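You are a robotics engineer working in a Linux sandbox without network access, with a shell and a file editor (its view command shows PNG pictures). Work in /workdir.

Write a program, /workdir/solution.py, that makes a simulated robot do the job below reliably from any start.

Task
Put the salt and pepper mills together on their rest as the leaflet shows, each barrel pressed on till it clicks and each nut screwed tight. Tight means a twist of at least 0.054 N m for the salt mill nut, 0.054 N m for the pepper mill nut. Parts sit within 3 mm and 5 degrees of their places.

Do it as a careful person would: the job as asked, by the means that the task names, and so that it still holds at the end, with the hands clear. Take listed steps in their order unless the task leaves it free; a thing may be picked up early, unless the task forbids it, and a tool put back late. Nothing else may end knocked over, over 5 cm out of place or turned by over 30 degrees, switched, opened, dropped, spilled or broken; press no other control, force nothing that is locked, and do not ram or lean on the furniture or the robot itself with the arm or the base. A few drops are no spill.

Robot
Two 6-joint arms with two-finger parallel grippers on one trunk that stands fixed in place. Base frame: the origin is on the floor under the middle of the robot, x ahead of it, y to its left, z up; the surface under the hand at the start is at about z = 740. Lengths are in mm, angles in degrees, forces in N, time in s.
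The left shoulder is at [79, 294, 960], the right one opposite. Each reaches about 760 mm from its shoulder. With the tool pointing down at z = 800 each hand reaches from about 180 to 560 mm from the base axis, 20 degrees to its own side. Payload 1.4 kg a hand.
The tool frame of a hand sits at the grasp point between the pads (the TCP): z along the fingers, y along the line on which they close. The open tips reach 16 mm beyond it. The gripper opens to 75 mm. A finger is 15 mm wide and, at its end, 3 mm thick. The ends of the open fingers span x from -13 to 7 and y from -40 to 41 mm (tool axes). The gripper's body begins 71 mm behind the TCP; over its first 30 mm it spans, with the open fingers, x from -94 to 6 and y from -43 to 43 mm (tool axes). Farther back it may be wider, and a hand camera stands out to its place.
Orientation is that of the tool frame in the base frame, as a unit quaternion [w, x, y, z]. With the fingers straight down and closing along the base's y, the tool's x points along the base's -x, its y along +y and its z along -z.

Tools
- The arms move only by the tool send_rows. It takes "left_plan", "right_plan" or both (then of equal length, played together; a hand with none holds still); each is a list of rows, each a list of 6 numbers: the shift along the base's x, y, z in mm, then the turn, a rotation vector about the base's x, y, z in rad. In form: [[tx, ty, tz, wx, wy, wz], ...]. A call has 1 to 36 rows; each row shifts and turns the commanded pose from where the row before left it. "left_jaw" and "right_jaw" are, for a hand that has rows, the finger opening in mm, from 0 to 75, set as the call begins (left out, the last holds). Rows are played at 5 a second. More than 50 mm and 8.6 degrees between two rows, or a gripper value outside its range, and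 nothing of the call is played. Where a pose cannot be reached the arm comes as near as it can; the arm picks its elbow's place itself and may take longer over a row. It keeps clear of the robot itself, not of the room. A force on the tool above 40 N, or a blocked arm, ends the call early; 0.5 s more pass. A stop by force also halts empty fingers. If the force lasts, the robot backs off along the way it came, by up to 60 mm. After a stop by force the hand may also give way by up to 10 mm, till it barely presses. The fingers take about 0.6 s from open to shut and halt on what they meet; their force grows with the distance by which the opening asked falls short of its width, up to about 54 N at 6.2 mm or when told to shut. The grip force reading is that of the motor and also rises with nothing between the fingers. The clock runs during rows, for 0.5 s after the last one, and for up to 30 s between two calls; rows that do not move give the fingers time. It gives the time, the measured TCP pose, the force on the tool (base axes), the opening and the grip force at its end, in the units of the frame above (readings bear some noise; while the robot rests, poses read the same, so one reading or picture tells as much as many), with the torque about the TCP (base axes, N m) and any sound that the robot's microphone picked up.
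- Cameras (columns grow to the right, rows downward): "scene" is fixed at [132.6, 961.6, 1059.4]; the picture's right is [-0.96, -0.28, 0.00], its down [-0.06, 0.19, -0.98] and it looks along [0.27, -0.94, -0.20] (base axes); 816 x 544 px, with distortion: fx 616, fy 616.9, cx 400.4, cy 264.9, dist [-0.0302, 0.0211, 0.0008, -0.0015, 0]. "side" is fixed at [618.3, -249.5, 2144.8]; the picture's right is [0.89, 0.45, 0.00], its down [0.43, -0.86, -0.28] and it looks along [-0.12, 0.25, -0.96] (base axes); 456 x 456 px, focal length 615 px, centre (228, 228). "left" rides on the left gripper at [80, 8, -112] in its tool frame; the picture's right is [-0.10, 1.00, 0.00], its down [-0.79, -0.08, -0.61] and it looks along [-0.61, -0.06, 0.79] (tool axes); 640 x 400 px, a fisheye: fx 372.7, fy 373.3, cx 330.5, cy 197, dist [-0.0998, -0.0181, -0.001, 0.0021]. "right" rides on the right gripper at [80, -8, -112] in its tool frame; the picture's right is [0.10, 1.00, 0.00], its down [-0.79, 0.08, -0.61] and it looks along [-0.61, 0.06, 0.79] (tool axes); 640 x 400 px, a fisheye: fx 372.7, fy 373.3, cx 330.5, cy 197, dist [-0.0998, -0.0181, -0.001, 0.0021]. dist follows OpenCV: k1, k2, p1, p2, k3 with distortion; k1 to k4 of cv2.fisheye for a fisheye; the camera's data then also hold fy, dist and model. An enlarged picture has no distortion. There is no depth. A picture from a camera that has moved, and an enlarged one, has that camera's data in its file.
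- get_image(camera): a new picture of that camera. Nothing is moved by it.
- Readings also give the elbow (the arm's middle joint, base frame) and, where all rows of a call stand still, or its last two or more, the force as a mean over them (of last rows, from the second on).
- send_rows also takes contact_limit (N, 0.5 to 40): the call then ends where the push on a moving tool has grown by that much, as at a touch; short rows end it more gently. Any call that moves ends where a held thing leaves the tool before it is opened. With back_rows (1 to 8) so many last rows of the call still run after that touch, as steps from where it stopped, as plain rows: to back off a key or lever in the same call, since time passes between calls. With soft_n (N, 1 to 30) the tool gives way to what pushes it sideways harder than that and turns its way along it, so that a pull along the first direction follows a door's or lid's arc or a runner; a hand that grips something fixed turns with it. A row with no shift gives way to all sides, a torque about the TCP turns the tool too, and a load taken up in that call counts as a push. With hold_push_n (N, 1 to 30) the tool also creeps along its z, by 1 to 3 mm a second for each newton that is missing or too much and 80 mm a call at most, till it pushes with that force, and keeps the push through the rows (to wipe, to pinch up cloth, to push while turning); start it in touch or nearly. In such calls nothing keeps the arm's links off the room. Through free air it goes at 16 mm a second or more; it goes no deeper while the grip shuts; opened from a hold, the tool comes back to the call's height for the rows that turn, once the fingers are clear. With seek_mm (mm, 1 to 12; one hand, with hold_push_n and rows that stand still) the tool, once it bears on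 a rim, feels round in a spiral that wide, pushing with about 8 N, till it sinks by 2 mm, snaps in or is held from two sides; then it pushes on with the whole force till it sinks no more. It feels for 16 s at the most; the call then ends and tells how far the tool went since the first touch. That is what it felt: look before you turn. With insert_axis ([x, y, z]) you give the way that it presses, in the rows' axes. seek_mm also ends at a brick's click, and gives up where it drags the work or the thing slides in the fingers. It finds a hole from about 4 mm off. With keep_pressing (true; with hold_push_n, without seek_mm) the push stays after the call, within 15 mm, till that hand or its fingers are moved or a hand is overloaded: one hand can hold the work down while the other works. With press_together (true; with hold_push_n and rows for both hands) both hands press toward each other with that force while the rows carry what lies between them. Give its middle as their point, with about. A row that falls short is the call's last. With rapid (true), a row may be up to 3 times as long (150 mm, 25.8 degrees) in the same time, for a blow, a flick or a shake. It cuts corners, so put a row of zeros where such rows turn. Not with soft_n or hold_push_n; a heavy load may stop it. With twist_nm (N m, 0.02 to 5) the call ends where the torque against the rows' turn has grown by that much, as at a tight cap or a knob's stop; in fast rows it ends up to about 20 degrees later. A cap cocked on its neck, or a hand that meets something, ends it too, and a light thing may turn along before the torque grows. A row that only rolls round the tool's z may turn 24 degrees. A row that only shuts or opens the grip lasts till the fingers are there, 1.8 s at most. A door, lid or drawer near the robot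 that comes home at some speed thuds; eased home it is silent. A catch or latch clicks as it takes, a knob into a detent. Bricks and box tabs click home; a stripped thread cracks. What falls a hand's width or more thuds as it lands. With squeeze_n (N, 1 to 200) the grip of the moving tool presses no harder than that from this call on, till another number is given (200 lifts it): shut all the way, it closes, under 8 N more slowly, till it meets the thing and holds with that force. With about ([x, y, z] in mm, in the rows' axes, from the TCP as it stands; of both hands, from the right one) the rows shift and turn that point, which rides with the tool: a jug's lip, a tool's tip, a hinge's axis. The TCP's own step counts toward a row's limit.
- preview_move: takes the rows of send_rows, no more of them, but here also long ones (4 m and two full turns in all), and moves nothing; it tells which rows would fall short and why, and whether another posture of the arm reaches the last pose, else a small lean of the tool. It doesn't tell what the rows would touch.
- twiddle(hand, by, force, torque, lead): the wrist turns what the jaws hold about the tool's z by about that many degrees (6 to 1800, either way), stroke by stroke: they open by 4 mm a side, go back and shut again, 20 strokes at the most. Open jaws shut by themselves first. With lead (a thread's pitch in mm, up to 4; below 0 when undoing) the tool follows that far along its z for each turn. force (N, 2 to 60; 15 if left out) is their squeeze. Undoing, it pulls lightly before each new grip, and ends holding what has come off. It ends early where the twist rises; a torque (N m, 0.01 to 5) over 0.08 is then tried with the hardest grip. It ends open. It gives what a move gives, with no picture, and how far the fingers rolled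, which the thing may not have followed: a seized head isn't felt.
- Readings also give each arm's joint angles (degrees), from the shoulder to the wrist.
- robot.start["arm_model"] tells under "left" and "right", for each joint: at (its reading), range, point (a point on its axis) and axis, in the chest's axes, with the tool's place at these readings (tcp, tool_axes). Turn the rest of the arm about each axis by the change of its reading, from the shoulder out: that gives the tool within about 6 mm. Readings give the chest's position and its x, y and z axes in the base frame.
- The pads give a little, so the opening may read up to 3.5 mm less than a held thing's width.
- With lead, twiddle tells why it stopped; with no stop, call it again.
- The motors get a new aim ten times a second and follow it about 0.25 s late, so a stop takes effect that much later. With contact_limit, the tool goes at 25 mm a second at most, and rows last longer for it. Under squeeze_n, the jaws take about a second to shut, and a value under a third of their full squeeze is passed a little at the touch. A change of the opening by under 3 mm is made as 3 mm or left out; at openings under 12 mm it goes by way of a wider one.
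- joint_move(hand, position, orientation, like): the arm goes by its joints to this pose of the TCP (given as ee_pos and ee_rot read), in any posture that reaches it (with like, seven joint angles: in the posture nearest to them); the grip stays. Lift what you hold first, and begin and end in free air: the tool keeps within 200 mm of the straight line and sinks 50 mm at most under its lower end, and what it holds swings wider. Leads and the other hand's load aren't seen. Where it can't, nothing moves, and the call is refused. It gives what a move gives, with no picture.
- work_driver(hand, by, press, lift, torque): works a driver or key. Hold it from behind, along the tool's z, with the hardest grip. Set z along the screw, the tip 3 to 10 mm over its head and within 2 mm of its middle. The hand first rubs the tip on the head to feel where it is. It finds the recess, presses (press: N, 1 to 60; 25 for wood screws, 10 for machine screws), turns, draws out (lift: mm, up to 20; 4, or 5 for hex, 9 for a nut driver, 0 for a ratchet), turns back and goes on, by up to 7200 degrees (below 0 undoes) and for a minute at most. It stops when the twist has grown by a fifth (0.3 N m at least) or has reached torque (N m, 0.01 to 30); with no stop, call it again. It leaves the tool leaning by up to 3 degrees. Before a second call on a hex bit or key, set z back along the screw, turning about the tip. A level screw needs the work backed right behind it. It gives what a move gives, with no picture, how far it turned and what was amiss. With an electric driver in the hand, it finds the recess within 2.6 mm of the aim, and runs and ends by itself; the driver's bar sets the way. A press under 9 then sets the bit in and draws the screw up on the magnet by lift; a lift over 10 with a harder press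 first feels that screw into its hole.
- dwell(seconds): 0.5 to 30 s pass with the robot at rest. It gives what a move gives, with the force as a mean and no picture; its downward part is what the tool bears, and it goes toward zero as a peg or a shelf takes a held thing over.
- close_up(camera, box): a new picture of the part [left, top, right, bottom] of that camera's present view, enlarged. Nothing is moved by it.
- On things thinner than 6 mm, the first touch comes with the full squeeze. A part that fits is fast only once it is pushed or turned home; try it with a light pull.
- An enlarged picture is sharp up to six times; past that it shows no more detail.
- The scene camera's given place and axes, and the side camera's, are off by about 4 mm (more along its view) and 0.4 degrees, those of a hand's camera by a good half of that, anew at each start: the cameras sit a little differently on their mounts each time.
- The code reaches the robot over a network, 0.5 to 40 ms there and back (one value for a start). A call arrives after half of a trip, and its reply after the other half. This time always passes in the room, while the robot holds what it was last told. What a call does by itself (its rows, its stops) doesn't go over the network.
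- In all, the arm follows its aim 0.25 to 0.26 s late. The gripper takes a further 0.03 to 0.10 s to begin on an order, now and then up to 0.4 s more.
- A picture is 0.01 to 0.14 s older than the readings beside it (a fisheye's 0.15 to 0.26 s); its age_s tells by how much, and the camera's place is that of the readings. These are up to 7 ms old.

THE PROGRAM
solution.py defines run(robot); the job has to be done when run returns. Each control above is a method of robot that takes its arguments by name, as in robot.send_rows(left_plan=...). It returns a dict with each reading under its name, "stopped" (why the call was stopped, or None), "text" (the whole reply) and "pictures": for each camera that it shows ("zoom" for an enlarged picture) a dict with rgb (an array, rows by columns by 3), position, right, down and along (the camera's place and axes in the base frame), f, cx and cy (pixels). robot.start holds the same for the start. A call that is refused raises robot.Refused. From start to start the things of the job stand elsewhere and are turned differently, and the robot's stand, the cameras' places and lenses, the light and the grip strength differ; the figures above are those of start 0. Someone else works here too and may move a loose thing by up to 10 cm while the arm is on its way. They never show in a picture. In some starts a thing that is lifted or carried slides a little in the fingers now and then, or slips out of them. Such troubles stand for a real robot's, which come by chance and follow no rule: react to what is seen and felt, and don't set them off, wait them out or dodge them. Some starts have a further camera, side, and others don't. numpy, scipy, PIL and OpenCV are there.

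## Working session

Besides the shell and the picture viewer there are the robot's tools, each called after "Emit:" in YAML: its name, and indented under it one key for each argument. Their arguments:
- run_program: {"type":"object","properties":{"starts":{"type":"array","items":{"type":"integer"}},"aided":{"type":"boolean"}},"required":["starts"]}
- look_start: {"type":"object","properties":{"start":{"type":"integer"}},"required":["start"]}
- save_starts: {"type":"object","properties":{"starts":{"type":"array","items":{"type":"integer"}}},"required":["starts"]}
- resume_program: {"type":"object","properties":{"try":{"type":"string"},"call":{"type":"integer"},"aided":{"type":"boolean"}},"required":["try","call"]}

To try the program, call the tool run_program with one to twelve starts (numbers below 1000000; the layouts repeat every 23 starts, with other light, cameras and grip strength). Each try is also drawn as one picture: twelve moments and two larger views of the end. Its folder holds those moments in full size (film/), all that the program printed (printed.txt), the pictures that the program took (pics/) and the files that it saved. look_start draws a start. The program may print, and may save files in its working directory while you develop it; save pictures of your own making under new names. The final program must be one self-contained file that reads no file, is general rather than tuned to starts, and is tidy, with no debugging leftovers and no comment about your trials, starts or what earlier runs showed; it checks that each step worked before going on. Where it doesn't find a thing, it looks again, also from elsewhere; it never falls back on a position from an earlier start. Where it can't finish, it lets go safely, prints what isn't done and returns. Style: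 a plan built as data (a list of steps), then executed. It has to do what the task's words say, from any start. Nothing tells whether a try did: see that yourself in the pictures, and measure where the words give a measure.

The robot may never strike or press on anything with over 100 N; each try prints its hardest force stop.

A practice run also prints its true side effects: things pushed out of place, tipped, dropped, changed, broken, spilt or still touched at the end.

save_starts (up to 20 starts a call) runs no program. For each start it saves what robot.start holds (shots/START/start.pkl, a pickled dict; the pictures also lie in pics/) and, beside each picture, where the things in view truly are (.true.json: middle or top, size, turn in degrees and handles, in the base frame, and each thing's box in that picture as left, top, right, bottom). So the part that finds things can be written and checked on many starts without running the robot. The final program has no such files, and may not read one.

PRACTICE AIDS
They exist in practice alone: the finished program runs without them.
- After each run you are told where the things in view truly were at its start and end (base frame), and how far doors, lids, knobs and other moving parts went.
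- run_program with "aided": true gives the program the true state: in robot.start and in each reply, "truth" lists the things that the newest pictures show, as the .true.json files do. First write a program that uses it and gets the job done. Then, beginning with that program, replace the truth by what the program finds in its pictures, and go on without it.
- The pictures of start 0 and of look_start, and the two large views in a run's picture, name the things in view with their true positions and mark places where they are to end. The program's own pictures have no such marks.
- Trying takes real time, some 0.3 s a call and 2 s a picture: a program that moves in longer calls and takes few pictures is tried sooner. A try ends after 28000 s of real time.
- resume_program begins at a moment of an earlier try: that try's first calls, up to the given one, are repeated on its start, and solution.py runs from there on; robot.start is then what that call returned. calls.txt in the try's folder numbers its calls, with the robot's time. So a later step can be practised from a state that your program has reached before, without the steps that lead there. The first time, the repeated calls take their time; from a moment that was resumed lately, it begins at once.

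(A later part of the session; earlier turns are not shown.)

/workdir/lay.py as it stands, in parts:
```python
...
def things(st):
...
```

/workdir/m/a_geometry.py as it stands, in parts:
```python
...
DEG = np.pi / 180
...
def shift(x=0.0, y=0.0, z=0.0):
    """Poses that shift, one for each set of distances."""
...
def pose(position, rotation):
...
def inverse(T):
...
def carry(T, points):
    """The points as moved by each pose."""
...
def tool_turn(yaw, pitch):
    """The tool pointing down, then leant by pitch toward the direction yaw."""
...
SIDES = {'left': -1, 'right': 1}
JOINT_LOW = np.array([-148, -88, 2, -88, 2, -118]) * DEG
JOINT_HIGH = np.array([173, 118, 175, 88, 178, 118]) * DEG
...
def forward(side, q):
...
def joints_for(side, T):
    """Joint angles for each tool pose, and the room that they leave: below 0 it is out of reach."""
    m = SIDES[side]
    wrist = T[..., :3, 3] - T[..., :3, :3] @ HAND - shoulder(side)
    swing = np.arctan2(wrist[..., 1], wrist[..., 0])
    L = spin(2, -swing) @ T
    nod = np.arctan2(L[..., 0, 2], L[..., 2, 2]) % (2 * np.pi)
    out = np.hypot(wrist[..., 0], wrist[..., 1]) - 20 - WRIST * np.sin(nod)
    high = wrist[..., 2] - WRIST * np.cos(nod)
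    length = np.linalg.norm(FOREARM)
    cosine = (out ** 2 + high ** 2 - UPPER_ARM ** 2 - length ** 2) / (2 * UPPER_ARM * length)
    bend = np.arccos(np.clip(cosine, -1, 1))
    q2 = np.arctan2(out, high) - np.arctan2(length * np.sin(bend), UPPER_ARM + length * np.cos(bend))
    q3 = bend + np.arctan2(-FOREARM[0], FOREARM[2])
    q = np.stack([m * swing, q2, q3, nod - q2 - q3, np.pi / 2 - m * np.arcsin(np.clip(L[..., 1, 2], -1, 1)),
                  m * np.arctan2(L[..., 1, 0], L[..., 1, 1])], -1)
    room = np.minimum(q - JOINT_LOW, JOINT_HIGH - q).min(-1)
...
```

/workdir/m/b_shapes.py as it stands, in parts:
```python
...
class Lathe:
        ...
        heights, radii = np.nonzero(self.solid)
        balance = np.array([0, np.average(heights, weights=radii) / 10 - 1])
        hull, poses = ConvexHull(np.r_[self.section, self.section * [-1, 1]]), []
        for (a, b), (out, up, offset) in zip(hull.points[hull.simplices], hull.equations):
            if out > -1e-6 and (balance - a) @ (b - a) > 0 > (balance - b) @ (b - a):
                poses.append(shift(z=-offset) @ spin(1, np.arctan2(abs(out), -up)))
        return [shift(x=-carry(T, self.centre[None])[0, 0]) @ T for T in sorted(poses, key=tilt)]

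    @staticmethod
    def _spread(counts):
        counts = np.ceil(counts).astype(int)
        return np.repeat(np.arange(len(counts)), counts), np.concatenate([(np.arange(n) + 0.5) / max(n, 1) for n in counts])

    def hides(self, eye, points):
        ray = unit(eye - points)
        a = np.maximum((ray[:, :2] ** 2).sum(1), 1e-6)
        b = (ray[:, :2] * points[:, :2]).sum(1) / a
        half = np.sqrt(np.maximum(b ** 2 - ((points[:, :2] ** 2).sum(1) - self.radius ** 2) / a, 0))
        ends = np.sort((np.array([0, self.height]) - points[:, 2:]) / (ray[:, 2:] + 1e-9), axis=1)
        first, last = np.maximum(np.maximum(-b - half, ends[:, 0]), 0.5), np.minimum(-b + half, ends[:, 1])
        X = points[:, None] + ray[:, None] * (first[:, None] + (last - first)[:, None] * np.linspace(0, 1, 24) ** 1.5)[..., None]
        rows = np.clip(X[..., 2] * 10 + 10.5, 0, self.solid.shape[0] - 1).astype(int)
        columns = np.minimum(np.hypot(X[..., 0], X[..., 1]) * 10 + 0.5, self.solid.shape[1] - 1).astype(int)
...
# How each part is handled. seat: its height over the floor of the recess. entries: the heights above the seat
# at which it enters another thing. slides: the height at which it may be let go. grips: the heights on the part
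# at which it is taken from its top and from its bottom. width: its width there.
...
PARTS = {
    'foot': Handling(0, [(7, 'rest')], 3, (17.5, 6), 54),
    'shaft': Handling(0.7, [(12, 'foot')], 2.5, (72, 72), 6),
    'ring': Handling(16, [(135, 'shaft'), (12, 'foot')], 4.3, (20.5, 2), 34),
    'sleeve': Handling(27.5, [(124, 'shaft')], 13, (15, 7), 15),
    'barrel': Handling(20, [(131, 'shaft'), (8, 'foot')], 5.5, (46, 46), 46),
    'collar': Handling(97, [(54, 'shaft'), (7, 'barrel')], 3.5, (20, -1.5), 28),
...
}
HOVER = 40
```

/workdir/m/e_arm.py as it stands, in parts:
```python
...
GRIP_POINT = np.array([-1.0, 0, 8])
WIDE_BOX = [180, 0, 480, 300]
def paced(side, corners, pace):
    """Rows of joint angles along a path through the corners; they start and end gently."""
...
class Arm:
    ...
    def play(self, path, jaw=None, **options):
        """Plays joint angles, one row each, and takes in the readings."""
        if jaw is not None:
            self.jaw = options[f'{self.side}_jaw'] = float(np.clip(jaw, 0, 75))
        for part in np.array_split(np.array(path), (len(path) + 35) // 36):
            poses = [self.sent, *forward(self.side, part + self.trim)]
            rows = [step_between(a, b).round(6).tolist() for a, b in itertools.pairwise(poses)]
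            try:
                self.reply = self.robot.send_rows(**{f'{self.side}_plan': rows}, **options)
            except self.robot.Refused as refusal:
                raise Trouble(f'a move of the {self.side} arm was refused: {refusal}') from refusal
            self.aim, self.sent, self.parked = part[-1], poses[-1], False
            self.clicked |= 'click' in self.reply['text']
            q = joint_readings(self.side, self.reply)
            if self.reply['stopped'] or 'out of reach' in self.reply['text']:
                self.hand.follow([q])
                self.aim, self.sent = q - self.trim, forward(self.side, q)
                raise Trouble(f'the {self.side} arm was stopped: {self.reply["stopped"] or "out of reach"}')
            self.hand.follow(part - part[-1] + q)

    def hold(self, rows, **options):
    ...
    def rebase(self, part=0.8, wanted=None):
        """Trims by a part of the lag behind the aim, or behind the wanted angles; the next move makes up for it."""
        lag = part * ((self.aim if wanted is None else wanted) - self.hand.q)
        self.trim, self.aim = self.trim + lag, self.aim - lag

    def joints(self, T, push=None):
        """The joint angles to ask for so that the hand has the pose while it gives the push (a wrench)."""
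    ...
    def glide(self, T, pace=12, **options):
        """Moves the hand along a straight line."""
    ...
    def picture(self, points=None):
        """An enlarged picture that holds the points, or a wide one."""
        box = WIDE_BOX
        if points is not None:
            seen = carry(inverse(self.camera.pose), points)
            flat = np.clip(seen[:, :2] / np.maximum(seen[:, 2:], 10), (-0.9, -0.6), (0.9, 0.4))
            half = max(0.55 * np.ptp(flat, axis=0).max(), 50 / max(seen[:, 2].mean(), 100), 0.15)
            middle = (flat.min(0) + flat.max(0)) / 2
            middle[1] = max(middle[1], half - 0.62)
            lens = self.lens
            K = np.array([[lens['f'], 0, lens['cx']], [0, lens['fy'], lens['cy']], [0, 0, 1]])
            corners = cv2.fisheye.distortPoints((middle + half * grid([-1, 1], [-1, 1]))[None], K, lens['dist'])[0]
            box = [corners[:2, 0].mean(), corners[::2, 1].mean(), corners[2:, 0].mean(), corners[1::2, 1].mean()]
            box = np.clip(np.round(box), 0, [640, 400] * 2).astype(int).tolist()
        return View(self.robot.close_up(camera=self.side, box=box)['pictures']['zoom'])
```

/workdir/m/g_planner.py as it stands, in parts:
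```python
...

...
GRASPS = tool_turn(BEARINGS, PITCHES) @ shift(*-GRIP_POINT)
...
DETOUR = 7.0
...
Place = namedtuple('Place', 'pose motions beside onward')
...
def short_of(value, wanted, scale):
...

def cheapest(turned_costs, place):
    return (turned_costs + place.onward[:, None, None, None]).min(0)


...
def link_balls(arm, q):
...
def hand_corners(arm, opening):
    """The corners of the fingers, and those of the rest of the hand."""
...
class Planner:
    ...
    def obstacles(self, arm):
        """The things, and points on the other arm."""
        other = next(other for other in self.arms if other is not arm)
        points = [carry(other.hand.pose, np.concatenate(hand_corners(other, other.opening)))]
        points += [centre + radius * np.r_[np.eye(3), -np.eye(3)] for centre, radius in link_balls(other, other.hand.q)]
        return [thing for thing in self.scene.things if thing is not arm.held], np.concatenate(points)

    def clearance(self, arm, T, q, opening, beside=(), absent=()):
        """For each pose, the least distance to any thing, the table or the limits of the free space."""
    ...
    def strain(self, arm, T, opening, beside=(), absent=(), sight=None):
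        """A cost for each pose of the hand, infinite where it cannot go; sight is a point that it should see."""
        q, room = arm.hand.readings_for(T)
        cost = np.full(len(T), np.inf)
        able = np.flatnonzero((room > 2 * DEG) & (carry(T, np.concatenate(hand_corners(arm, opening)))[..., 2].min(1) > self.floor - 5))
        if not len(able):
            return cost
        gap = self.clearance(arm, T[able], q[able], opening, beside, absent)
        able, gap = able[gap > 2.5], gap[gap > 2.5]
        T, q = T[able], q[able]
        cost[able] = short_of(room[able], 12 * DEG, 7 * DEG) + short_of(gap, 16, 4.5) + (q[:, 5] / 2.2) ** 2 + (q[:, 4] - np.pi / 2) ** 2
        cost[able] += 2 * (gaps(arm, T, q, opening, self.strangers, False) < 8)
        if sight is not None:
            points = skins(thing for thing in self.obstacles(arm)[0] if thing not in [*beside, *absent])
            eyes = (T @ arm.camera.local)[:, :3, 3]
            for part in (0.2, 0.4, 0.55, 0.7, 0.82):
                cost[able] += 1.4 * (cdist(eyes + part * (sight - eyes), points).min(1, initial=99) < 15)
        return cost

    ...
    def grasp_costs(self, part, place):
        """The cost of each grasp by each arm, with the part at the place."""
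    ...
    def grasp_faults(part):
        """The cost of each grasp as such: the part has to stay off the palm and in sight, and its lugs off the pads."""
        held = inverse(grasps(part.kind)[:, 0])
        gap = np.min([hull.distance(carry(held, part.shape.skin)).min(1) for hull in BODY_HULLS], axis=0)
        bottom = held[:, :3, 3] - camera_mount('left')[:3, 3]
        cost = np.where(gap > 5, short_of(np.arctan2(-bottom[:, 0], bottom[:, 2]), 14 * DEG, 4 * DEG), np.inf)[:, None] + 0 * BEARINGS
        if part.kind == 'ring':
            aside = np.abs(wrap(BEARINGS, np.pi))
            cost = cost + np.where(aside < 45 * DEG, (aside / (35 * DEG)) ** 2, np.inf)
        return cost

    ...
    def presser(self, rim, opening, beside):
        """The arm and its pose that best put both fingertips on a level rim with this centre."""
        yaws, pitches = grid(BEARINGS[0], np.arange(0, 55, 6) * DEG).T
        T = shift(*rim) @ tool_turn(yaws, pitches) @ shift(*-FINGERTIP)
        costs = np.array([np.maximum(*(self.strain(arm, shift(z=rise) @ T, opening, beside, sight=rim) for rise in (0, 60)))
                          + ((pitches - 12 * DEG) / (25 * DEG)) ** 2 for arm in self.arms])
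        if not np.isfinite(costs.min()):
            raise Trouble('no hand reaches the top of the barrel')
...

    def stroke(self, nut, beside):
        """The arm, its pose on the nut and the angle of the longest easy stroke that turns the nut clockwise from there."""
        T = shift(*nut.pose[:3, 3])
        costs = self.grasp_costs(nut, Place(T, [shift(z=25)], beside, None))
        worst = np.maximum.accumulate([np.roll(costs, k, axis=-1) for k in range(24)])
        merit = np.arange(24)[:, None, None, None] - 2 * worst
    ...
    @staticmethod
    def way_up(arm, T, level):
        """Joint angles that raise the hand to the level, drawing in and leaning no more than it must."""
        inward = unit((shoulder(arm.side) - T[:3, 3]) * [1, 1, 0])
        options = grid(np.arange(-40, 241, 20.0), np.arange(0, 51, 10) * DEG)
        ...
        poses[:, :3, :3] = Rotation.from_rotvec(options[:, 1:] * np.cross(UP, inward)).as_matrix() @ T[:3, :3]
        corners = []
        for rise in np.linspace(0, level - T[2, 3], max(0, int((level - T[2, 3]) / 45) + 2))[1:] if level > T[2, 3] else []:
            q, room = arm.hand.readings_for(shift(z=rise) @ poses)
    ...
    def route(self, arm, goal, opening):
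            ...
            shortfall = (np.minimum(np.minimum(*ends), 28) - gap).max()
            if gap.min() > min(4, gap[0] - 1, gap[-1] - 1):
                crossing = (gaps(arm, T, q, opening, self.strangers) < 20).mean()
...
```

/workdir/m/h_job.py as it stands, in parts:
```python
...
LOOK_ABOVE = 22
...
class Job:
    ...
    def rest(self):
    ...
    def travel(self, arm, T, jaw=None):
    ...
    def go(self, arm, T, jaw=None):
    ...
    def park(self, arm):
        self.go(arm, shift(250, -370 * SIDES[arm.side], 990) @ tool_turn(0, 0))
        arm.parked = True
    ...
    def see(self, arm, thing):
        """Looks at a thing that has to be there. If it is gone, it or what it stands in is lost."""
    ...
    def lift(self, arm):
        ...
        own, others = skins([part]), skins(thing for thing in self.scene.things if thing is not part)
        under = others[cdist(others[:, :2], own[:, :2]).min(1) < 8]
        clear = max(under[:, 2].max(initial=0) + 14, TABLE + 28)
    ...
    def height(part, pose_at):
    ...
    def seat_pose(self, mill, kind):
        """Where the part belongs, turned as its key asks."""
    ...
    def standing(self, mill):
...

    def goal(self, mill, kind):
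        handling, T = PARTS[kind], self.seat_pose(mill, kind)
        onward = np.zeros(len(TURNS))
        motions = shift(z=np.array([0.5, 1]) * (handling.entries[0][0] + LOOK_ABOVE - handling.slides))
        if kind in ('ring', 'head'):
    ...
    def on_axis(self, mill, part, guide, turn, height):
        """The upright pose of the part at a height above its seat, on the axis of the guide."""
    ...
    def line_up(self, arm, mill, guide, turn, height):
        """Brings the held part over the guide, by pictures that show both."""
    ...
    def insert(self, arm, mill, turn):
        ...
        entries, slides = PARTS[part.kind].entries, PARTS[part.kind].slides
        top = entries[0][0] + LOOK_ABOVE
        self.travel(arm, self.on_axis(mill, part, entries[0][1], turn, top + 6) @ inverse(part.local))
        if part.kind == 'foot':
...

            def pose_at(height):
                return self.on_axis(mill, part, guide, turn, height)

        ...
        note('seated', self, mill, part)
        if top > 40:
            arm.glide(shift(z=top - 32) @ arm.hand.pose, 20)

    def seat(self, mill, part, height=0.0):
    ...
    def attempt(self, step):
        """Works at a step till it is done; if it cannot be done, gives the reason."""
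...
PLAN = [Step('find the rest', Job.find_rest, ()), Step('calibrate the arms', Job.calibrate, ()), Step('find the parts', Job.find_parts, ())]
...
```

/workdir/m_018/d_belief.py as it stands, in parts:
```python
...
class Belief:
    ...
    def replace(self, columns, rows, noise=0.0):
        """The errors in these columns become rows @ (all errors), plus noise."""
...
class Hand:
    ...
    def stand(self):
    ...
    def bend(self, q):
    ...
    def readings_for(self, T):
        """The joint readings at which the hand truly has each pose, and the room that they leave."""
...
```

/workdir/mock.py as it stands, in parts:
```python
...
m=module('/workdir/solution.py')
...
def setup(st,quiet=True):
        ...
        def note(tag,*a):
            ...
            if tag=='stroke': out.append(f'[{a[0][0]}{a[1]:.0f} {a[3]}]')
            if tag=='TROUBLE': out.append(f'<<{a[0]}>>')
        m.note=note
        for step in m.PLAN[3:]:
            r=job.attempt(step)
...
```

View /workdir/runs/020_start10/v/005.jpg

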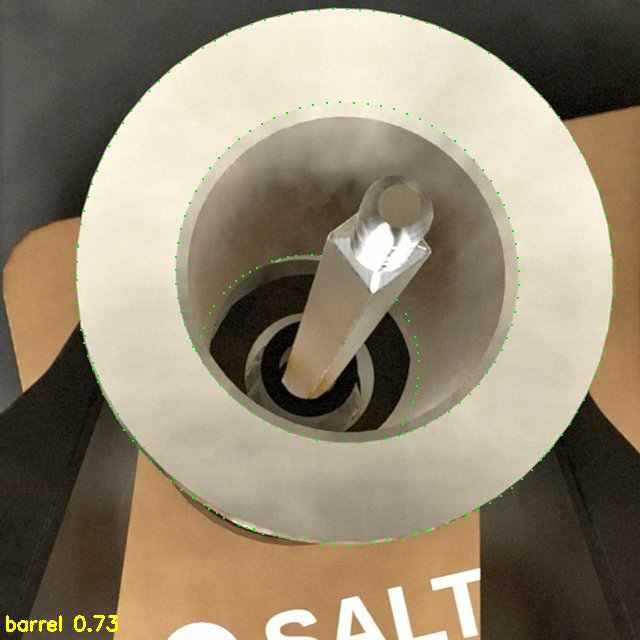

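```bash
cd /workdir
cat > t_dbg.py <<'E'
from mock import *
robot,job=setup(1); m.note=lambda *a:None
for step in m.PLAN[3:-2]: r=job.attempt(step)
mill=job.mills['pepper']; nut=mill.parts['nut']
arm,T,angle=job.planner.stroke(nut,job.standing(mill)); goal=m.shift(z=25)@T; P=job.planner
print(np.degrees(arm.hand.q),np.degrees(arm.joints(goal)),arm.hand.pose[:3,3],goal[:3,3])
for level in (0, 830, 890, 945, 1000, 1055):
    corners=[*P.way_up(arm,arm.hand.pose,level),*P.way_up(arm,goal,level)[::-1],arm.joints(goal)]
    q=np.r_[[arm.hand.q],m.paced(arm.side,np.array([arm.hand.q,*corners]),14)]
    TT=arm.hand.stand()@m.forward(arm.side,q+arm.hand.bend(q[0]))
    print(level,P.clearance(arm,TT,q,36).round())
E
OMP_NUM_THREADS=1 python3 t_dbg.py
```

```text
[ 34.2  55.1  38.6  65.6 117.6  48.2] [ 20.9  50.5  45.3  58.9  54.6 -51.2] [533.8 -37.4 918.4] [545.4 -43.  938.3]
0 [3. 3. 3. 3. 4. 4. 3. 3. 4. 3. 3. 3. 2. 1. 2. 3. 3. 4. 4. 4. 4. 4. 3. 3. 3. 3. 5. 5. 5. 5. 4. 3. 2. 2. 2. 2. 3. 3. 3. 4. 5. 5. 6. 8. 8. 8. 8.]
830 [3. 3. 3. 3. 4. 4. 3. 3. 4. 3. 3. 3. 2. 1. 2. 3. 3. 4. 4. 4. 4. 4. 3. 3. 3. 3. 5. 5. 5. 5. 4. 3. 2. 2. 2. 2. 3. 3. 3. 4. 5. 5. 6. 8. 8. 8. 8.]
890 [3. 3. 3. 3. 4. 4. 3. 3. 4. 3. 3. 3. 2. 1. 2. 3. 3. 4. 4. 4. 4. 4. 3. 3. 3. 3. 5. 5. 5. 5. 4. 3. 2. 2. 2. 2. 3. 3. 3. 4. 5. 5. 6. 8. 8. 8. 8.]
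945 [ 3.  2.  2. 10. 19. 19. 18. 18. 18. 18. 18. 17. 17. 17. 17. 16. 17. 17. 16. 17. 18. 17. 16. 16. 15. 14. 13. 13. 12. 12. 11. 10. 10.  9.  9.  9.  8.  8.  7.  7.  6.  7.  8.  9.  8.  9. 11. 12. 11.  9.  8.]
1000 [ 3.  2.  5. 15. 27. 34. 39. 50. 50. 50. 50. 50. 50. 50. 50. 50. 50. 50. 50. 50. 50. 50. 50. 50. 50. 50. 50. 50. 50. 50. 50. 50. 50. 50. 50. 50. 50. 50. 50. 50. 50. 50. 50. 50. 50. 50. 50. 50. 50. 50. 50. 50. 50. 50.
 50. 37. 33. 30. 20. 15. 10.  8.]
1055 [ 3.  2.  4. 15. 25. 29. 33. 36. 50. 50. 50. 50. 50. 50. 50. 50. 50. 50. 50. 50. 50. 50. 50. 50. 50. 50. 50. 50. 50. 50. 50. 50. 50. 50. 50. 50. 50. 50. 50. 50. 50. 50. 50. 50. 50. 50. 50. 50. 50. 50. 50. 50. 50. 50.
 50. 50. 50. 50. 50. 50. 50. 50. 50. 50. 50. 37. 29. 21. 16. 10.  8.]
```

```bash
cd /workdir; cat > ed.py <<'E'
def sub(f,a,b,n=1):
    f='/workdir/'+f; s=open(f).read(); assert s.count(a)==n,(f,a,s.count(a)); open(f,'w').write(s.replace(a,b))
def cut(f,a,b,new):
    "replace from the start of a up to the start of b"
    f='/workdir/'+f; s=open(f).read(); assert s.count(a)==1,(f,a,s.count(a)); i=s.index(a); j=s.index(b,i+1) if b else len(s); open(f,'w').write(s[:i]+new+s[j:])
E
python3 - <<'E'
from ed import *
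f='m/g_planner.py'
sub(f,'''        for level in (0, 830, 890, 945, 1000, 1055):
            corners = [*self.way_up(arm, arm.hand.pose, level), *self.way_up(arm, goal, level)[::-1], arm.joints(goal)]
''','''        for level, back in ((0, 0), (830, 0), (890, 0), (945, 0), (1000, 0), (1055, 0), (0, 30), (945, 30), (1000, 30), (1055, 30)):
            corners = [*self.way_up(arm, arm.hand.pose, level, back), *self.way_up(arm, goal, level, back)[::-1], arm.joints(goal)]
''')
sub(f,'''    def way_up(arm, T, level):
        """Joint angles that raise the hand to the level, drawing in and leaning no more than it must."""
''','''    def way_up(arm, T, level, back):
        """Joint angles that draw the hand back along its fingers and raise it to the level, drawing in and leaning no more than it must."""
        q, room = arm.hand.readings_for(T @ shift(z=-back))
        T, corners = (T @ shift(z=-back), [q]) if back and room > 0 else (T, [])
''')
sub(f,'''        corners = []
        for rise in''','''        for rise in''')
sub(f,'min(4, gap[0] - 1, gap[-1] - 1)','min(3, gap[0] - 2.5, gap[-1] - 2.5)')
f='m/h_job.py'
sub(f,'under = others[cdist(others[:, :2], own[:, :2]).min(1) < 8]','under = others[cdist(others[:, :2], np.r_[own, [part.centre]][:, :2]).min(1) < 10]')
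sub('m/b_shapes.py',"""# at which it enters another thing. slides:""","""# at which it enters another thing closely. slides:""")
sub('m/b_shapes.py',"[(135, 'shaft'), (12, 'foot')]","[(12, 'foot')]")
sub('m/b_shapes.py',"[(131, 'shaft'), (8, 'foot')], 5.5","[(8, 'foot')], 9.5")
sub('m/b_shapes.py',"HOVER = 40\n","HOVER, SHAFT_TIP = 40, 151\n")
sub(f,'''shift(z=np.array([0.5, 1]) * (handling.entries[0][0] + LOOK_ABOVE - handling.slides))''','''shift(z=np.array([0.5, 1]) * (self.approach(kind) - handling.slides))''')
sub(f,'''    def goal(self, mill, kind):''','''    @staticmethod
    def approach(kind):
        """The height above its seat at which the part is brought over the mill."""
        handling = PARTS[kind]
        return LOOK_ABOVE + (handling.entries[0][0] if kind in ('foot', 'shaft') else SHAFT_TIP - handling.seat)

    def goal(self, mill, kind):''')
cut(f,'''        top = entries[0][0] + LOOK_ABOVE
''','''
            def pose_at''','''        top = self.approach(part.kind)
        self.travel(arm, self.on_axis(mill, part, entries[0][1], turn, top + 6) @ inverse(part.local))
        if part.kind == 'foot':
            self.see(arm, self.rest)
        if part.kind in ('ring', 'barrel'):
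            self.line_up(arm, mill, 'shaft', turn, top)
            arm.glide(self.on_axis(mill, part, 'foot', turn, entries[0][0] + 14) @ inverse(part.local), contact_limit=9)
            arm.rebase()
        arm.clicked = False
        for (entry, guide), (next_entry, next_guide) in itertools.pairwise([*entries, (None, None)]):
            self.line_up(arm, mill, guide, turn, min(top, max(self.height(part, lambda _: self.seat_pose(mill, part.kind)), entry + 9)))
''')
sub(f,'''        if top > 40:
            arm.glide(shift(z=top - 32) @ arm.hand.pose, 20)
''','')
E
python3 build.py x2.py 99; (OMP_NUM_THREADS=1 python3 mock.py 0,1,2,3,4,5,6,7,8,9,10,11 > /tmp/a.txt 2>&1 &  OMP_NUM_THREADS=1 python3 mock.py 12,13,14,15,16,17,18,19,20,21,22 > /tmp/b.txt 2>&1; wait); cat /tmp/a.txt /tmp/b.txt | cut -c1-420
```

```text
2211 lines
0 9s 131c foo:r18/0 foo:l-12/6 sha:r24/1 sha:r30/0 rin:r54/9 <<no way is found to bring the ring to its place>> <<no way is found to bring the ring to its place>> <<no way is found to bring the ring to its place>> <<no way is found to bring the ring to its place>> <<no way is found to bring the ring to its place>> <<no way is found to bring the ring to its place>> <<no way is found to bring the ring to its place>> <<
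1 18s 554c foo:l18/0 foo:l30/0 sha:l72/17 sha:r54/4 rin:l54/5 rin:r54/4 sle:l48/2 sle:l48/2 bar:l126/9 STOP bar:l114/9 STOP bar:l60/2 bar:r60/2 col:l30/0 col:l42/1 hea:l30/1 hea:l42/2 nut:r54/27 [r54 90] nut:r36/3 [r42 100]
2 27s 590c foo:l24/0 foo:l18/0 sha:r60/9 sha:r24/0 rin:l54/4 rin:r-30/3 sle:l48/3 sle:r42/7 bar:l108/9 STOP bar:l60/2 bar:r120/9 STOP bar:r114/9 STOP bar:r66/2 col:l24/0 col:l36/0 hea:l18/1 hea:l24/1 nut:r-6/11 STOP nut:r54/12 [r48 70] nut:r30/3 [r42 110]
3 17s 532c foo:l48/2 foo:l18/0 sha:r30/0 sha:r24/0 rin:r54/5 rin:r54/9 sle:r-24/1 sle:l-24/2 bar:l114/9 STOP bar:l66/2 bar:r-42/3 col:l24/0 col:r42/9 hea:r24/1 hea:l-30/2 nut:r24/3 [r6 220] nut:r18/2 [r36 150]
4 11s 536c foo:r18/0 foo:r48/2 sha:r24/0 sha:r24/0 rin:l36/14 STOP rin:l-24/3 rin:l54/7 sle:l48/3 sle:l48/2 bar:l-42/2 bar:r60/3 col:l30/0 col:r36/1 hea:r24/1 hea:r36/1 nut:r24/2 [r36 130] nut:r36/3 [r30 150]
5 18s 558c foo:r36/1 foo:l18/7 sha:l48/4 sha:r30/1 rin:l54/5 rin:l54/5 sle:r18/9 STOP sle:r48/3 sle:r-30/2 bar:l54/2 bar:r144/12 STOP bar:r78/4 col:l18/0 col:r36/1 hea:r42/2 hea:r54/10 nut:l36/6 [l6 200] nut:l24/2 [l42 140]
6 18s 559c foo:r24/0 foo:l-36/5 sha:r36/1 sha:r42/2 rin:l54/5 rin:r54/5 sle:r48/3 sle:r-24/2 bar:l54/2 bar:r120/9 STOP bar:r60/1 col:l18/0 col:r42/1 hea:l-24/1 hea:l30/1 nut:l36/3 [l30 140] nut:r-6/11 STOP nut:r24/2 [r30 130]
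7 19s 575c foo:r18/0 foo:l18/7 STOP foo:l24/0 sha:l60/13 sha:r36/1 rin:r-30/12 STOP rin:r-24/2 rin:r54/8 sle:l48/3 sle:r48/3 bar:l54/2 bar:r72/5 col:l24/0 col:l36/0 hea:l24/1 hea:r48/2 nut:r36/3 [r48 120] nut:l30/13 STOP nut:l42/3 [l42 90]
8 16s 283c foo:r24/0 foo:l-42/4 sha:r36/1 sha:r36/1 rin:l54/4 rin:l18/9 STOP rin:l-18/11 STOP rin:l18/9 STOP rin:l48/10 STOP rin:l48/10 STOP rin:l48/10 STOP rin:l48/10 STOP rin:l48/10 STOP rin:l48/10 STOP rin:l48/10 STOP FAIL fit the pepper mill's ring
9 17s 551c foo:r42/1 foo:l-30/4 sha:r42/2 sha:r60/6 rin:l54/6 rin:l54/7 sle:r36/10 STOP sle:r48/3 sle:l48/4 bar:l108/9 STOP bar:l60/2 bar:l60/8 col:l18/0 col:l36/0 hea:l18/1 hea:l36/2 nut:l54/11 [l30 140] nut:l48/4 [l42 80]
10 14s 513c foo:r18/0 foo:r18/0 sha:r24/0 sha:r24/0 rin:r54/8 rin:l54/6 sle:r-24/2 sle:r-24/1 bar:r-42/2 bar:l-48/2 col:l30/0 col:r48/11 hea:r-12/0 hea:r48/4 nut:r-12/1 [r-12 230] nut:r24/2 [r-6 230]
11 17s 556c foo:r24/0 foo:l48/2 sha:r24/0 sha:r42/2 rin:l48/13 STOP rin:l54/4 rin:l54/5 sle:r48/3 sle:l-24/2 bar:l72/3 bar:r-42/9 STOP bar:r54/3 col:r36/0 col:r48/1 hea:r30/2 hea:l-30/3 nut:l36/3 [l36 120] nut:l18/2 [l30 140]
12 37s 636c foo:r18/0 foo:l-12/2 sha:r36/1 sha:r42/2 rin:l24/9 STOP rin:l54/5 rin:r54/16 STOP rin:r-30/3 sle:l-24/1 sle:l-30/1 bar:l114/9 STOP bar:l114/9 STOP bar:l60/2 bar:r120/9 STOP bar:r108/9 STOP bar:r60/2 col:l30/0 col:l42/1 hea:l18/1 hea:l24/1 nut:l18/2 [l6 220] nut:r-6/11 STOP nut:r36/3 [r42 110]
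13 12s 541c foo:r18/0 foo:r18/0 sha:r24/0 sha:r24/0 rin:l18/13 <<no free path is found for the left arm>> rin:l-30/8 rin:r18/12 STOP rin:r54/5 sle:l48/2 sle:l48/2 bar:l54/2 bar:r-54/3 col:l30/0 col:l42/1 hea:l30/1 hea:r42/4 nut:r24/2 [r48 140] nut:r48/4 [r24 140]
14 13s 536c foo:l18/0 foo:l18/0 sha:r42/2 sha:r36/1 rin:l54/6 rin:l54/6 sle:l48/2 sle:l48/4 bar:l66/2 bar:r78/4 col:l24/0 col:l36/0 hea:l12/1 hea:l30/1 nut:r6/11 STOP nut:r18/2 [r30 140] nut:r30/2 [r42 120]
15 14s 559c foo:l18/0 foo:l18/0 sha:l48/4 sha:r48/3 rin:l54/7 rin:r-24/11 STOP rin:r54/10 sle:l-18/2 sle:l48/3 bar:l78/6 bar:l54/2 col:l30/0 col:r42/1 hea:l-30/2 hea:l18/1 nut:l24/2 [l6 230] nut:r-6/10 STOP nut:r48/4 [r48 100]
16 32s 512c foo:r12/0 foo:r18/0 sha:r24/0 sha:r24/0 rin:r54/5 rin:r54/6 sle:r-18/5 sle:r-24/1 bar:r-48/3 bar:r54/2 col:r36/0 col:r18/0 hea:l42/2 hea:l36/11 STOP hea:l-6/8 STOP hea:l-12/8 STOP hea:l-12/8 STOP hea:l-12/8 STOP hea:l-12/8 STOP hea:l-12/8 STOP hea:l-12/8 STOP hea:l-12/8 STOP hea:l-12/8 STOP FAIL fit the pepper mill's head
17 19s 554c foo:r24/0 foo:l18/7 sha:l78/16 sha:r36/1 rin:l54/6 rin:r54/6 sle:r48/3 sle:r48/3 bar:l108/9 STOP bar:l60/2 bar:r54/2 col:l18/0 col:l30/0 hea:l18/1 hea:l30/1 nut:l30/2 [l30 140] nut:r-6/12 STOP nut:r24/2 [r48 140]
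18 17s 561c foo:r18/0 foo:l-30/2 sha:r24/0 sha:r30/0 rin:l-36/11 rin:r-12/13 STOP rin:r54/5 sle:r-24/1 sle:r48/4 bar:l-36/4 bar:r-48/9 col:r18/0 col:r18/0 hea:r36/1 hea:l36/2 nut:r-12/11 STOP nut:r6/2 [r0 230] nut:r30/2 [r24 150]
19 35s 422c foo:l18/0 foo:l18/0 sha:l36/2 sha:l30/0 rin:l54/5 rin:l54/6 sle:l-24/1 sle:r48/3 bar:l66/2 bar:r-96/18 STOP bar:r54/2 col:r24/7 STOP col:r24/7 STOP col:r24/7 STOP col:r24/7 STOP col:r24/7 STOP col:r24/7 STOP col:r24/7 STOP col:r24/7 STOP col:r24/7 STOP col:r24/7 STOP FAIL fit the salt mill's collar
20 17s 481c foo:l30/0 foo:l18/0 sha:l42/2 sha:l36/1 rin:l-12/12 STOP rin:l54/5 rin:r54/4 sle:l-24/2 sle:l-24/1 bar:l78/10 bar:r-42/2 col:l24/0 col:l30/0 hea:l18/1 hea:l18/1 nut:l18/2 [l30 130] nut:l42/3 <<no free path is found for the left arm>> nut:l42/3 <<no free path is found for the left arm>> nut:l42/3 <<no free path is found for the left arm>> nut:l42/3 <<no free path is found for the left arm>> nut:l42/3 <<no 
21 20s 574c foo:l18/0 foo:l24/0 sha:r72/30 sha:r36/1 rin:l54/5 rin:r54/4 sle:r-36/2 sle:l30/10 STOP sle:l48/3 bar:l72/3 bar:r-42/2 col:l18/0 col:l36/0 hea:l18/1 hea:l30/1 nut:r36/13 STOP nut:r42/3 [r42 100] nut:l-6/11 STOP nut:l42/3 [l42 100]
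22 6s 108c foo:r30/0 foo:l42/2 sha:r42/2 sha:r36/1 <<no way is found to bring the ring to its place>> <<no way is found to bring the ring to its place>> <<no way is found to bring the ring to its place>> <<no way is found to bring the ring to its place>> <<no way is found to bring the ring to its place>> <<no way is found to bring the ring to its place>> <<no way is found to bring the ring to its place>> <<no way is 
```

```bash
cd /workdir; python3 - <<'E'
from ed import *
sub('m/a_geometry.py','''    room = np.minimum(q - JOINT_LOW, JOINT_HIGH - q).min(-1)
    return q, np.minimum(room, np.where(cosine < 1, bend - 16 * DEG, -1))''','''    room = np.minimum(q - JOINT_LOW, JOINT_HIGH - q).min(-1)
    return q, np.minimum(room, np.where(cosine < 1, 0.6 * (bend - 6 * DEG), -1))''')
f='m/g_planner.py'
sub(f,'''PITCHES, BEARINGS = np.meshgrid(np.arange(-150, 151, 6) * DEG, np.arange(36) * 10 * DEG, indexing='ij')''',
'''PITCHES, BEARINGS = np.meshgrid(np.r_[-150:151:6, 45:64:6] * DEG, np.arange(36) * 10 * DEG, indexing='ij')''')
sub(f,'short_of(room[able], 12 * DEG, 7 * DEG)','short_of(room[able], 12 * DEG, 5 * DEG)')
sub(f,'''        other = next(other for other in self.arms if other is not arm)
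        points = [carry(other.hand.pose, np.concatenate(hand_corners(other, other.opening)))]
        points += [centre + radius * np.r_[np.eye(3), -np.eye(3)] for centre, radius in link_balls(other, other.hand.q)]
''','''        other = next(other for other in self.arms if other is not arm)
        T = other.hand.pose if other.held else parking(other.side)
        points = [carry(T, np.concatenate(hand_corners(other, 75)))]
        points += [centre + radius * np.r_[np.eye(3), -np.eye(3)] for centre, radius in link_balls(other, joints_for(other.side, T)[0])]
''')
sub(f,'''"""The things, and points on the other arm."""''','''"""The things, and points on the other arm, which is parked unless it holds something."""''')
sub(f,'''def cheapest(''','''def parking(side):
    return shift(250, -370 * SIDES[side], 990) @ tool_turn(0, 0)


def cheapest(''')
sub(f,'np.where(aside < 45 * DEG, (aside / (35 * DEG)) ** 2, np.inf)','np.where(aside < 45 * DEG, (aside / (35 * DEG)) ** 2, 2 * DETOUR)')
sub('m/h_job.py','self.go(arm, shift(250, -370 * SIDES[arm.side], 990) @ tool_turn(0, 0))','self.go(arm, parking(arm.side))')
f='m/e_arm.py'
sub(f,'''            if self.reply['stopped'] or 'out of reach' in self.reply['text']:
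''','''            short = 'out of reach' in self.reply['text'] and np.linalg.norm((forward(self.side, q) - self.sent)[:3, 3]) > 8
            if self.reply['stopped'] or short:
''')
sub(f,'''        lag = part * ((self.aim if wanted is None else wanted) - self.hand.q)
        self.trim, self.aim = self.trim + lag, self.aim - lag
''','''        trim = np.clip(self.trim + part * ((self.aim if wanted is None else wanted) - self.hand.q), -2 * DEG, 2 * DEG)
        self.trim, self.aim = trim, self.aim + self.trim - trim
''')
sub(f,'''        box = WIDE_BOX
''','''        if self.hand.q[2] < 36 * DEG:
            self.hold(2)
        box = WIDE_BOX
''')
sub(f,'''"""An enlarged picture that holds the points, or a wide one."""''','''"""An enlarged picture that holds the points, or a wide one. An outstretched arm is slow to come to rest."""''')
E
python3 build.py x2.py 99; cat > mk.sh <<'E'
#!/bin/bash
(OMP_NUM_THREADS=1 python3 mock.py ${1:-0,1,2,3,4,5,6,7,8,9,10,11} > /tmp/a.txt 2>&1 &  OMP_NUM_THREADS=1 python3 mock.py ${2:-12,13,14,15,16,17,18,19,20,21,22} > /tmp/b.txt 2>&1; wait); cat /tmp/a.txt /tmp/b.txt | python3 -c "
import sys,re
for l in sys.stdin:
    l=re.sub(r' \w+:[lr]-?\d+/[0-6](?!\d)(?! STOP)','',l.rstrip()); l=re.sub(r'(<<[^>]*>>)(.*?\1)+',r'\1*',l); print(l[:330])"
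E
chmod +x mk.sh; ./mk.sh
```

```text
2219 lines
0 19s 132c rin:l54/7 <<no way is found to bring the ring to its place>>* FAIL fit the pepper mill's ring
1 15s 542c bar:l126/9 STOP nut:r54/10 [l51 130] [r51 120]
2 22s 560c bar:l108/9 STOP bar:r120/9 STOP [l30 140] [l36 130]
3 20s 532c rin:r54/9 bar:l114/9 STOP [r6 220] [r24 130]
4 12s 525c [r36 130] [r24 140]
5 18s 540c bar:r144/11 STOP [l24 140] [l42 140]
6 19s 541c bar:r120/9 STOP [l30 140] [r36 130]
7 16s 542c rin:l-30/13 STOP [l36 130] [r36 140]
8 18s 542c bar:l120/8 STOP [l30 140] [r36 130]
9 15s 534c rin:l51/9 bar:l108/9 STOP bar:l-54/7 [l30 140] [l42 90]
10 13s 516c rin:l51/8 [r-12 230] [r0 230]
11 17s 535c bar:r-42/9 STOP [l36 120] [l30 140]
12 10s 180c rin:l18/9 STOP rin:r51/15 STOP <<a pose is beyond the reach of the right arm>>* FAIL fit the pepper mill's ring
13 12s 523c [r42 130] [r24 140]
14 13s 518c [l6 210] [l36 130]
15 13s 526c rin:l54/8 [l6 230] [l36 140]
16 11s 518c [r36 140] [r24 140]
17 18s 541c rin:l54/7 bar:l108/9 STOP [l36 140] [r30 120]
18 14s 527c rin:r51/7 [r0 230] [r30 150]
19 16s 538c bar:r126/17 STOP [l30 130] [l42 120]
20 14s 518c rin:r-18/11 bar:l78/9 [l30 130] [r6 220]
21 12s 521c [l36 140] [r42 140]
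22 14s 515c rin:l54/21 [l30 130] [l6 220]
```

```bash
cd /workdir; python3 - <<'E'
from ed import *
f='m/g_planner.py'
sub(f,'''PITCHES, BEARINGS = np.meshgrid(np.r_[-150:151:6, 45:64:6] * DEG, np.arange(36) * 10 * DEG, indexing='ij')
GRASPS = tool_turn(BEARINGS, PITCHES) @ shift(*-GRIP_POINT)
''','''# Grasps by the lean of the hand and its bearing. The last leans hold the part with the very tips, to reach farther.
USUAL_LEANS, FAR_LEANS = np.r_[-150:151:6, 45:64:6], np.r_[45:61:1.5]
PITCHES, BEARINGS = np.meshgrid(np.r_[USUAL_LEANS, FAR_LEANS] * DEG, np.arange(36) * 10 * DEG, indexing='ij')
SHALLOW = np.repeat([0, 3.5], [len(USUAL_LEANS), len(FAR_LEANS)])[:, None]
GRASPS = tool_turn(BEARINGS, PITCHES) @ shift(*-GRIP_POINT) @ shift(z=-SHALLOW)
''')
sub(f,'''np.inf)[:, None] + 0 * BEARINGS''','''np.inf)[:, None] + 2 * SHALLOW + 0 * BEARINGS''')
sub(f,'able, gap = able[gap > 2.5], gap[gap > 2.5]','able, gap = able[gap > 1.5], gap[gap > 1.5]')
sub(f,'''        costs = self.grasp_costs(nut, Place(T, [shift(z=25)], beside, None))
''','''        costs = self.grasp_costs(nut, Place(T, [shift(z=25)], beside, None)) + self.grasp_faults(nut)
''')
sub('mock.py',"""if tag=='TROUBLE': out.append(f'<<{a[0]}>>')""","""if tag=='TROUBLE':
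                out.append(f'<<{a[0]}>>')
                if len(sys.argv)>2: import traceback; traceback.print_exc()""")
E
python3 build.py x2.py 99; OMP_NUM_THREADS=1 python3 mock.py 0 | cut -c1-300;  OMP_NUM_THREADS=1 python3 mock.py 12 v 2>&1 | head -20 | cut -c1-200
python3 - <<'E'
from lay import things
for st in (0,23,1,24,2,25):
    print(st,[(t['name'][-4:],t['centre'][:2]) for t in things(st)[:4]])
E
```

```text
2222 lines
0 19s 512c foo:r18/0 foo:l18/0 sha:r24/0 sha:r30/0 rin:l54/7 rin:r50/17 sle:l51/2 sle:r51/2 bar:l78/4 bar:r51/2 col:l30/0 col:r54/3 hea:l12/1 hea:l6/1 nut:l12/2 [l6 220] nut:r6/2 [r6 220]
Traceback (most recent call last):
  File "/workdir/solution.py", line 2088, in attempt
    if step.action(self, *step.arguments):
       ~~~~~~~~~~~^^^^^^^^^^^^^^^^^^^^^^^
  File "/workdir/solution.py", line 1990, in fit_part
    self.insert(arm, mill, heading(T))
    ~~~~~~~~~~~^^^^^^^^^^^^^^^^^^^^^^^
  File "/workdir/solution.py", line 1917, in insert
    self.travel(arm, self.on_axis(mill, part, entries[0][1], turn, top + 6) @ inverse(part.local))
    ~~~~~~~~~~~^^^^^^^^^^^^^^^^^^^^^^^^^^^^^^^^^^^^^^^^^^^^^^^^^^^^^^^^^^^^^^^^^^^^^^^^^^^^^^^^^^^
  File "/workdir/solution.py", line 1613, in travel
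    self.go(arm, T, jaw)
    ~~~~~~~^^^^^^^^^^^^^
  File "/workdir/solution.py", line 1616, in go
    arm.move(self.planner.route(arm, T, max(arm.opening, jaw or 0)), jaw=jaw)
             ~~~~~~~~~~~~~~~~~~^^^^^^^^^^^^^^^^^^^^^^^^^^^^^^^^^^^^
  File "/workdir/solution.py", line 1556, in route
    corners = [*self.way_up(arm, arm.hand.pose, level, back), *self.way_up(arm, goal, level, back)[::-1], arm.joints(goal)]
                                                                                                          ~~~~~~~~~~^^^^^^
  File "/workdir/solution.py", line 974, in joints
0 [('rest', [354.0, 15.0]), ('foot', [583.0, -258.0]), ('haft', [590.0, -157.0]), ('ring', [470.0, 184.0])]
23 [('rest', [354.0, 15.0]), ('foot', [583.0, -258.0]), ('haft', [590.0, -157.0]), ('ring', [470.0, 184.0])]
1 [('rest', [537.0, 13.0]), ('foot', [354.0, -88.0]), ('haft', [694.0, -93.0]), ('ring', [495.0, 266.0])]
24 [('rest', [537.0, 13.0]), ('foot', [354.0, -88.0]), ('haft', [694.0, -93.0]), ('ring', [495.0, 266.0])]
2 [('rest', [486.0, 69.0]), ('foot', [608.0, 194.0]), ('haft', [580.0, -152.0]), ('ring', [406.0, 298.0])]
25 [('rest', [486.0, 69.0]), ('foot', [608.0, 194.0]), ('haft', [580.0, -152.0]), ('ring', [406.0, 298.0])]
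```

```bash
cd /workdir; ls; wc -l m/*
```

```text
build.py
cal2.py
calib.pkl
calib.py
calib2.pkl
det.pkl
dev.py
ed.py
errm.py
errm2.py
keys.pkl
lay.py
lg.sh
m
m_018
mk.sh
mock.py
mont.py
obs.pkl
old
par.pkl
path285.pkl
pics
replay.py
runs
shapes0.py
shots
solution.py
src
start0
survey.pkl
t_a.py
t_arm.py
t_burr.py
t_cal.py
t_crop.py
t_dbg.py
t_det.py
t_det2.py
t_det3.py
t_fin.py
t_fin2.py
t_fr.py
t_key2.py
t_key3.py
t_key3b.py
t_keys.py
t_obs.py
t_ov.py
tapio.py
x1.py
x2.py
x3.py
   196 m/a_geometry.py
   283 m/b_shapes.py
   234 m/c_vision.py
   178 m/d_belief.py
   128 m/e_arm.py
   270 m/f_scene.py
   290 m/g_planner.py
   555 m/h_job.py
  2134 total
```

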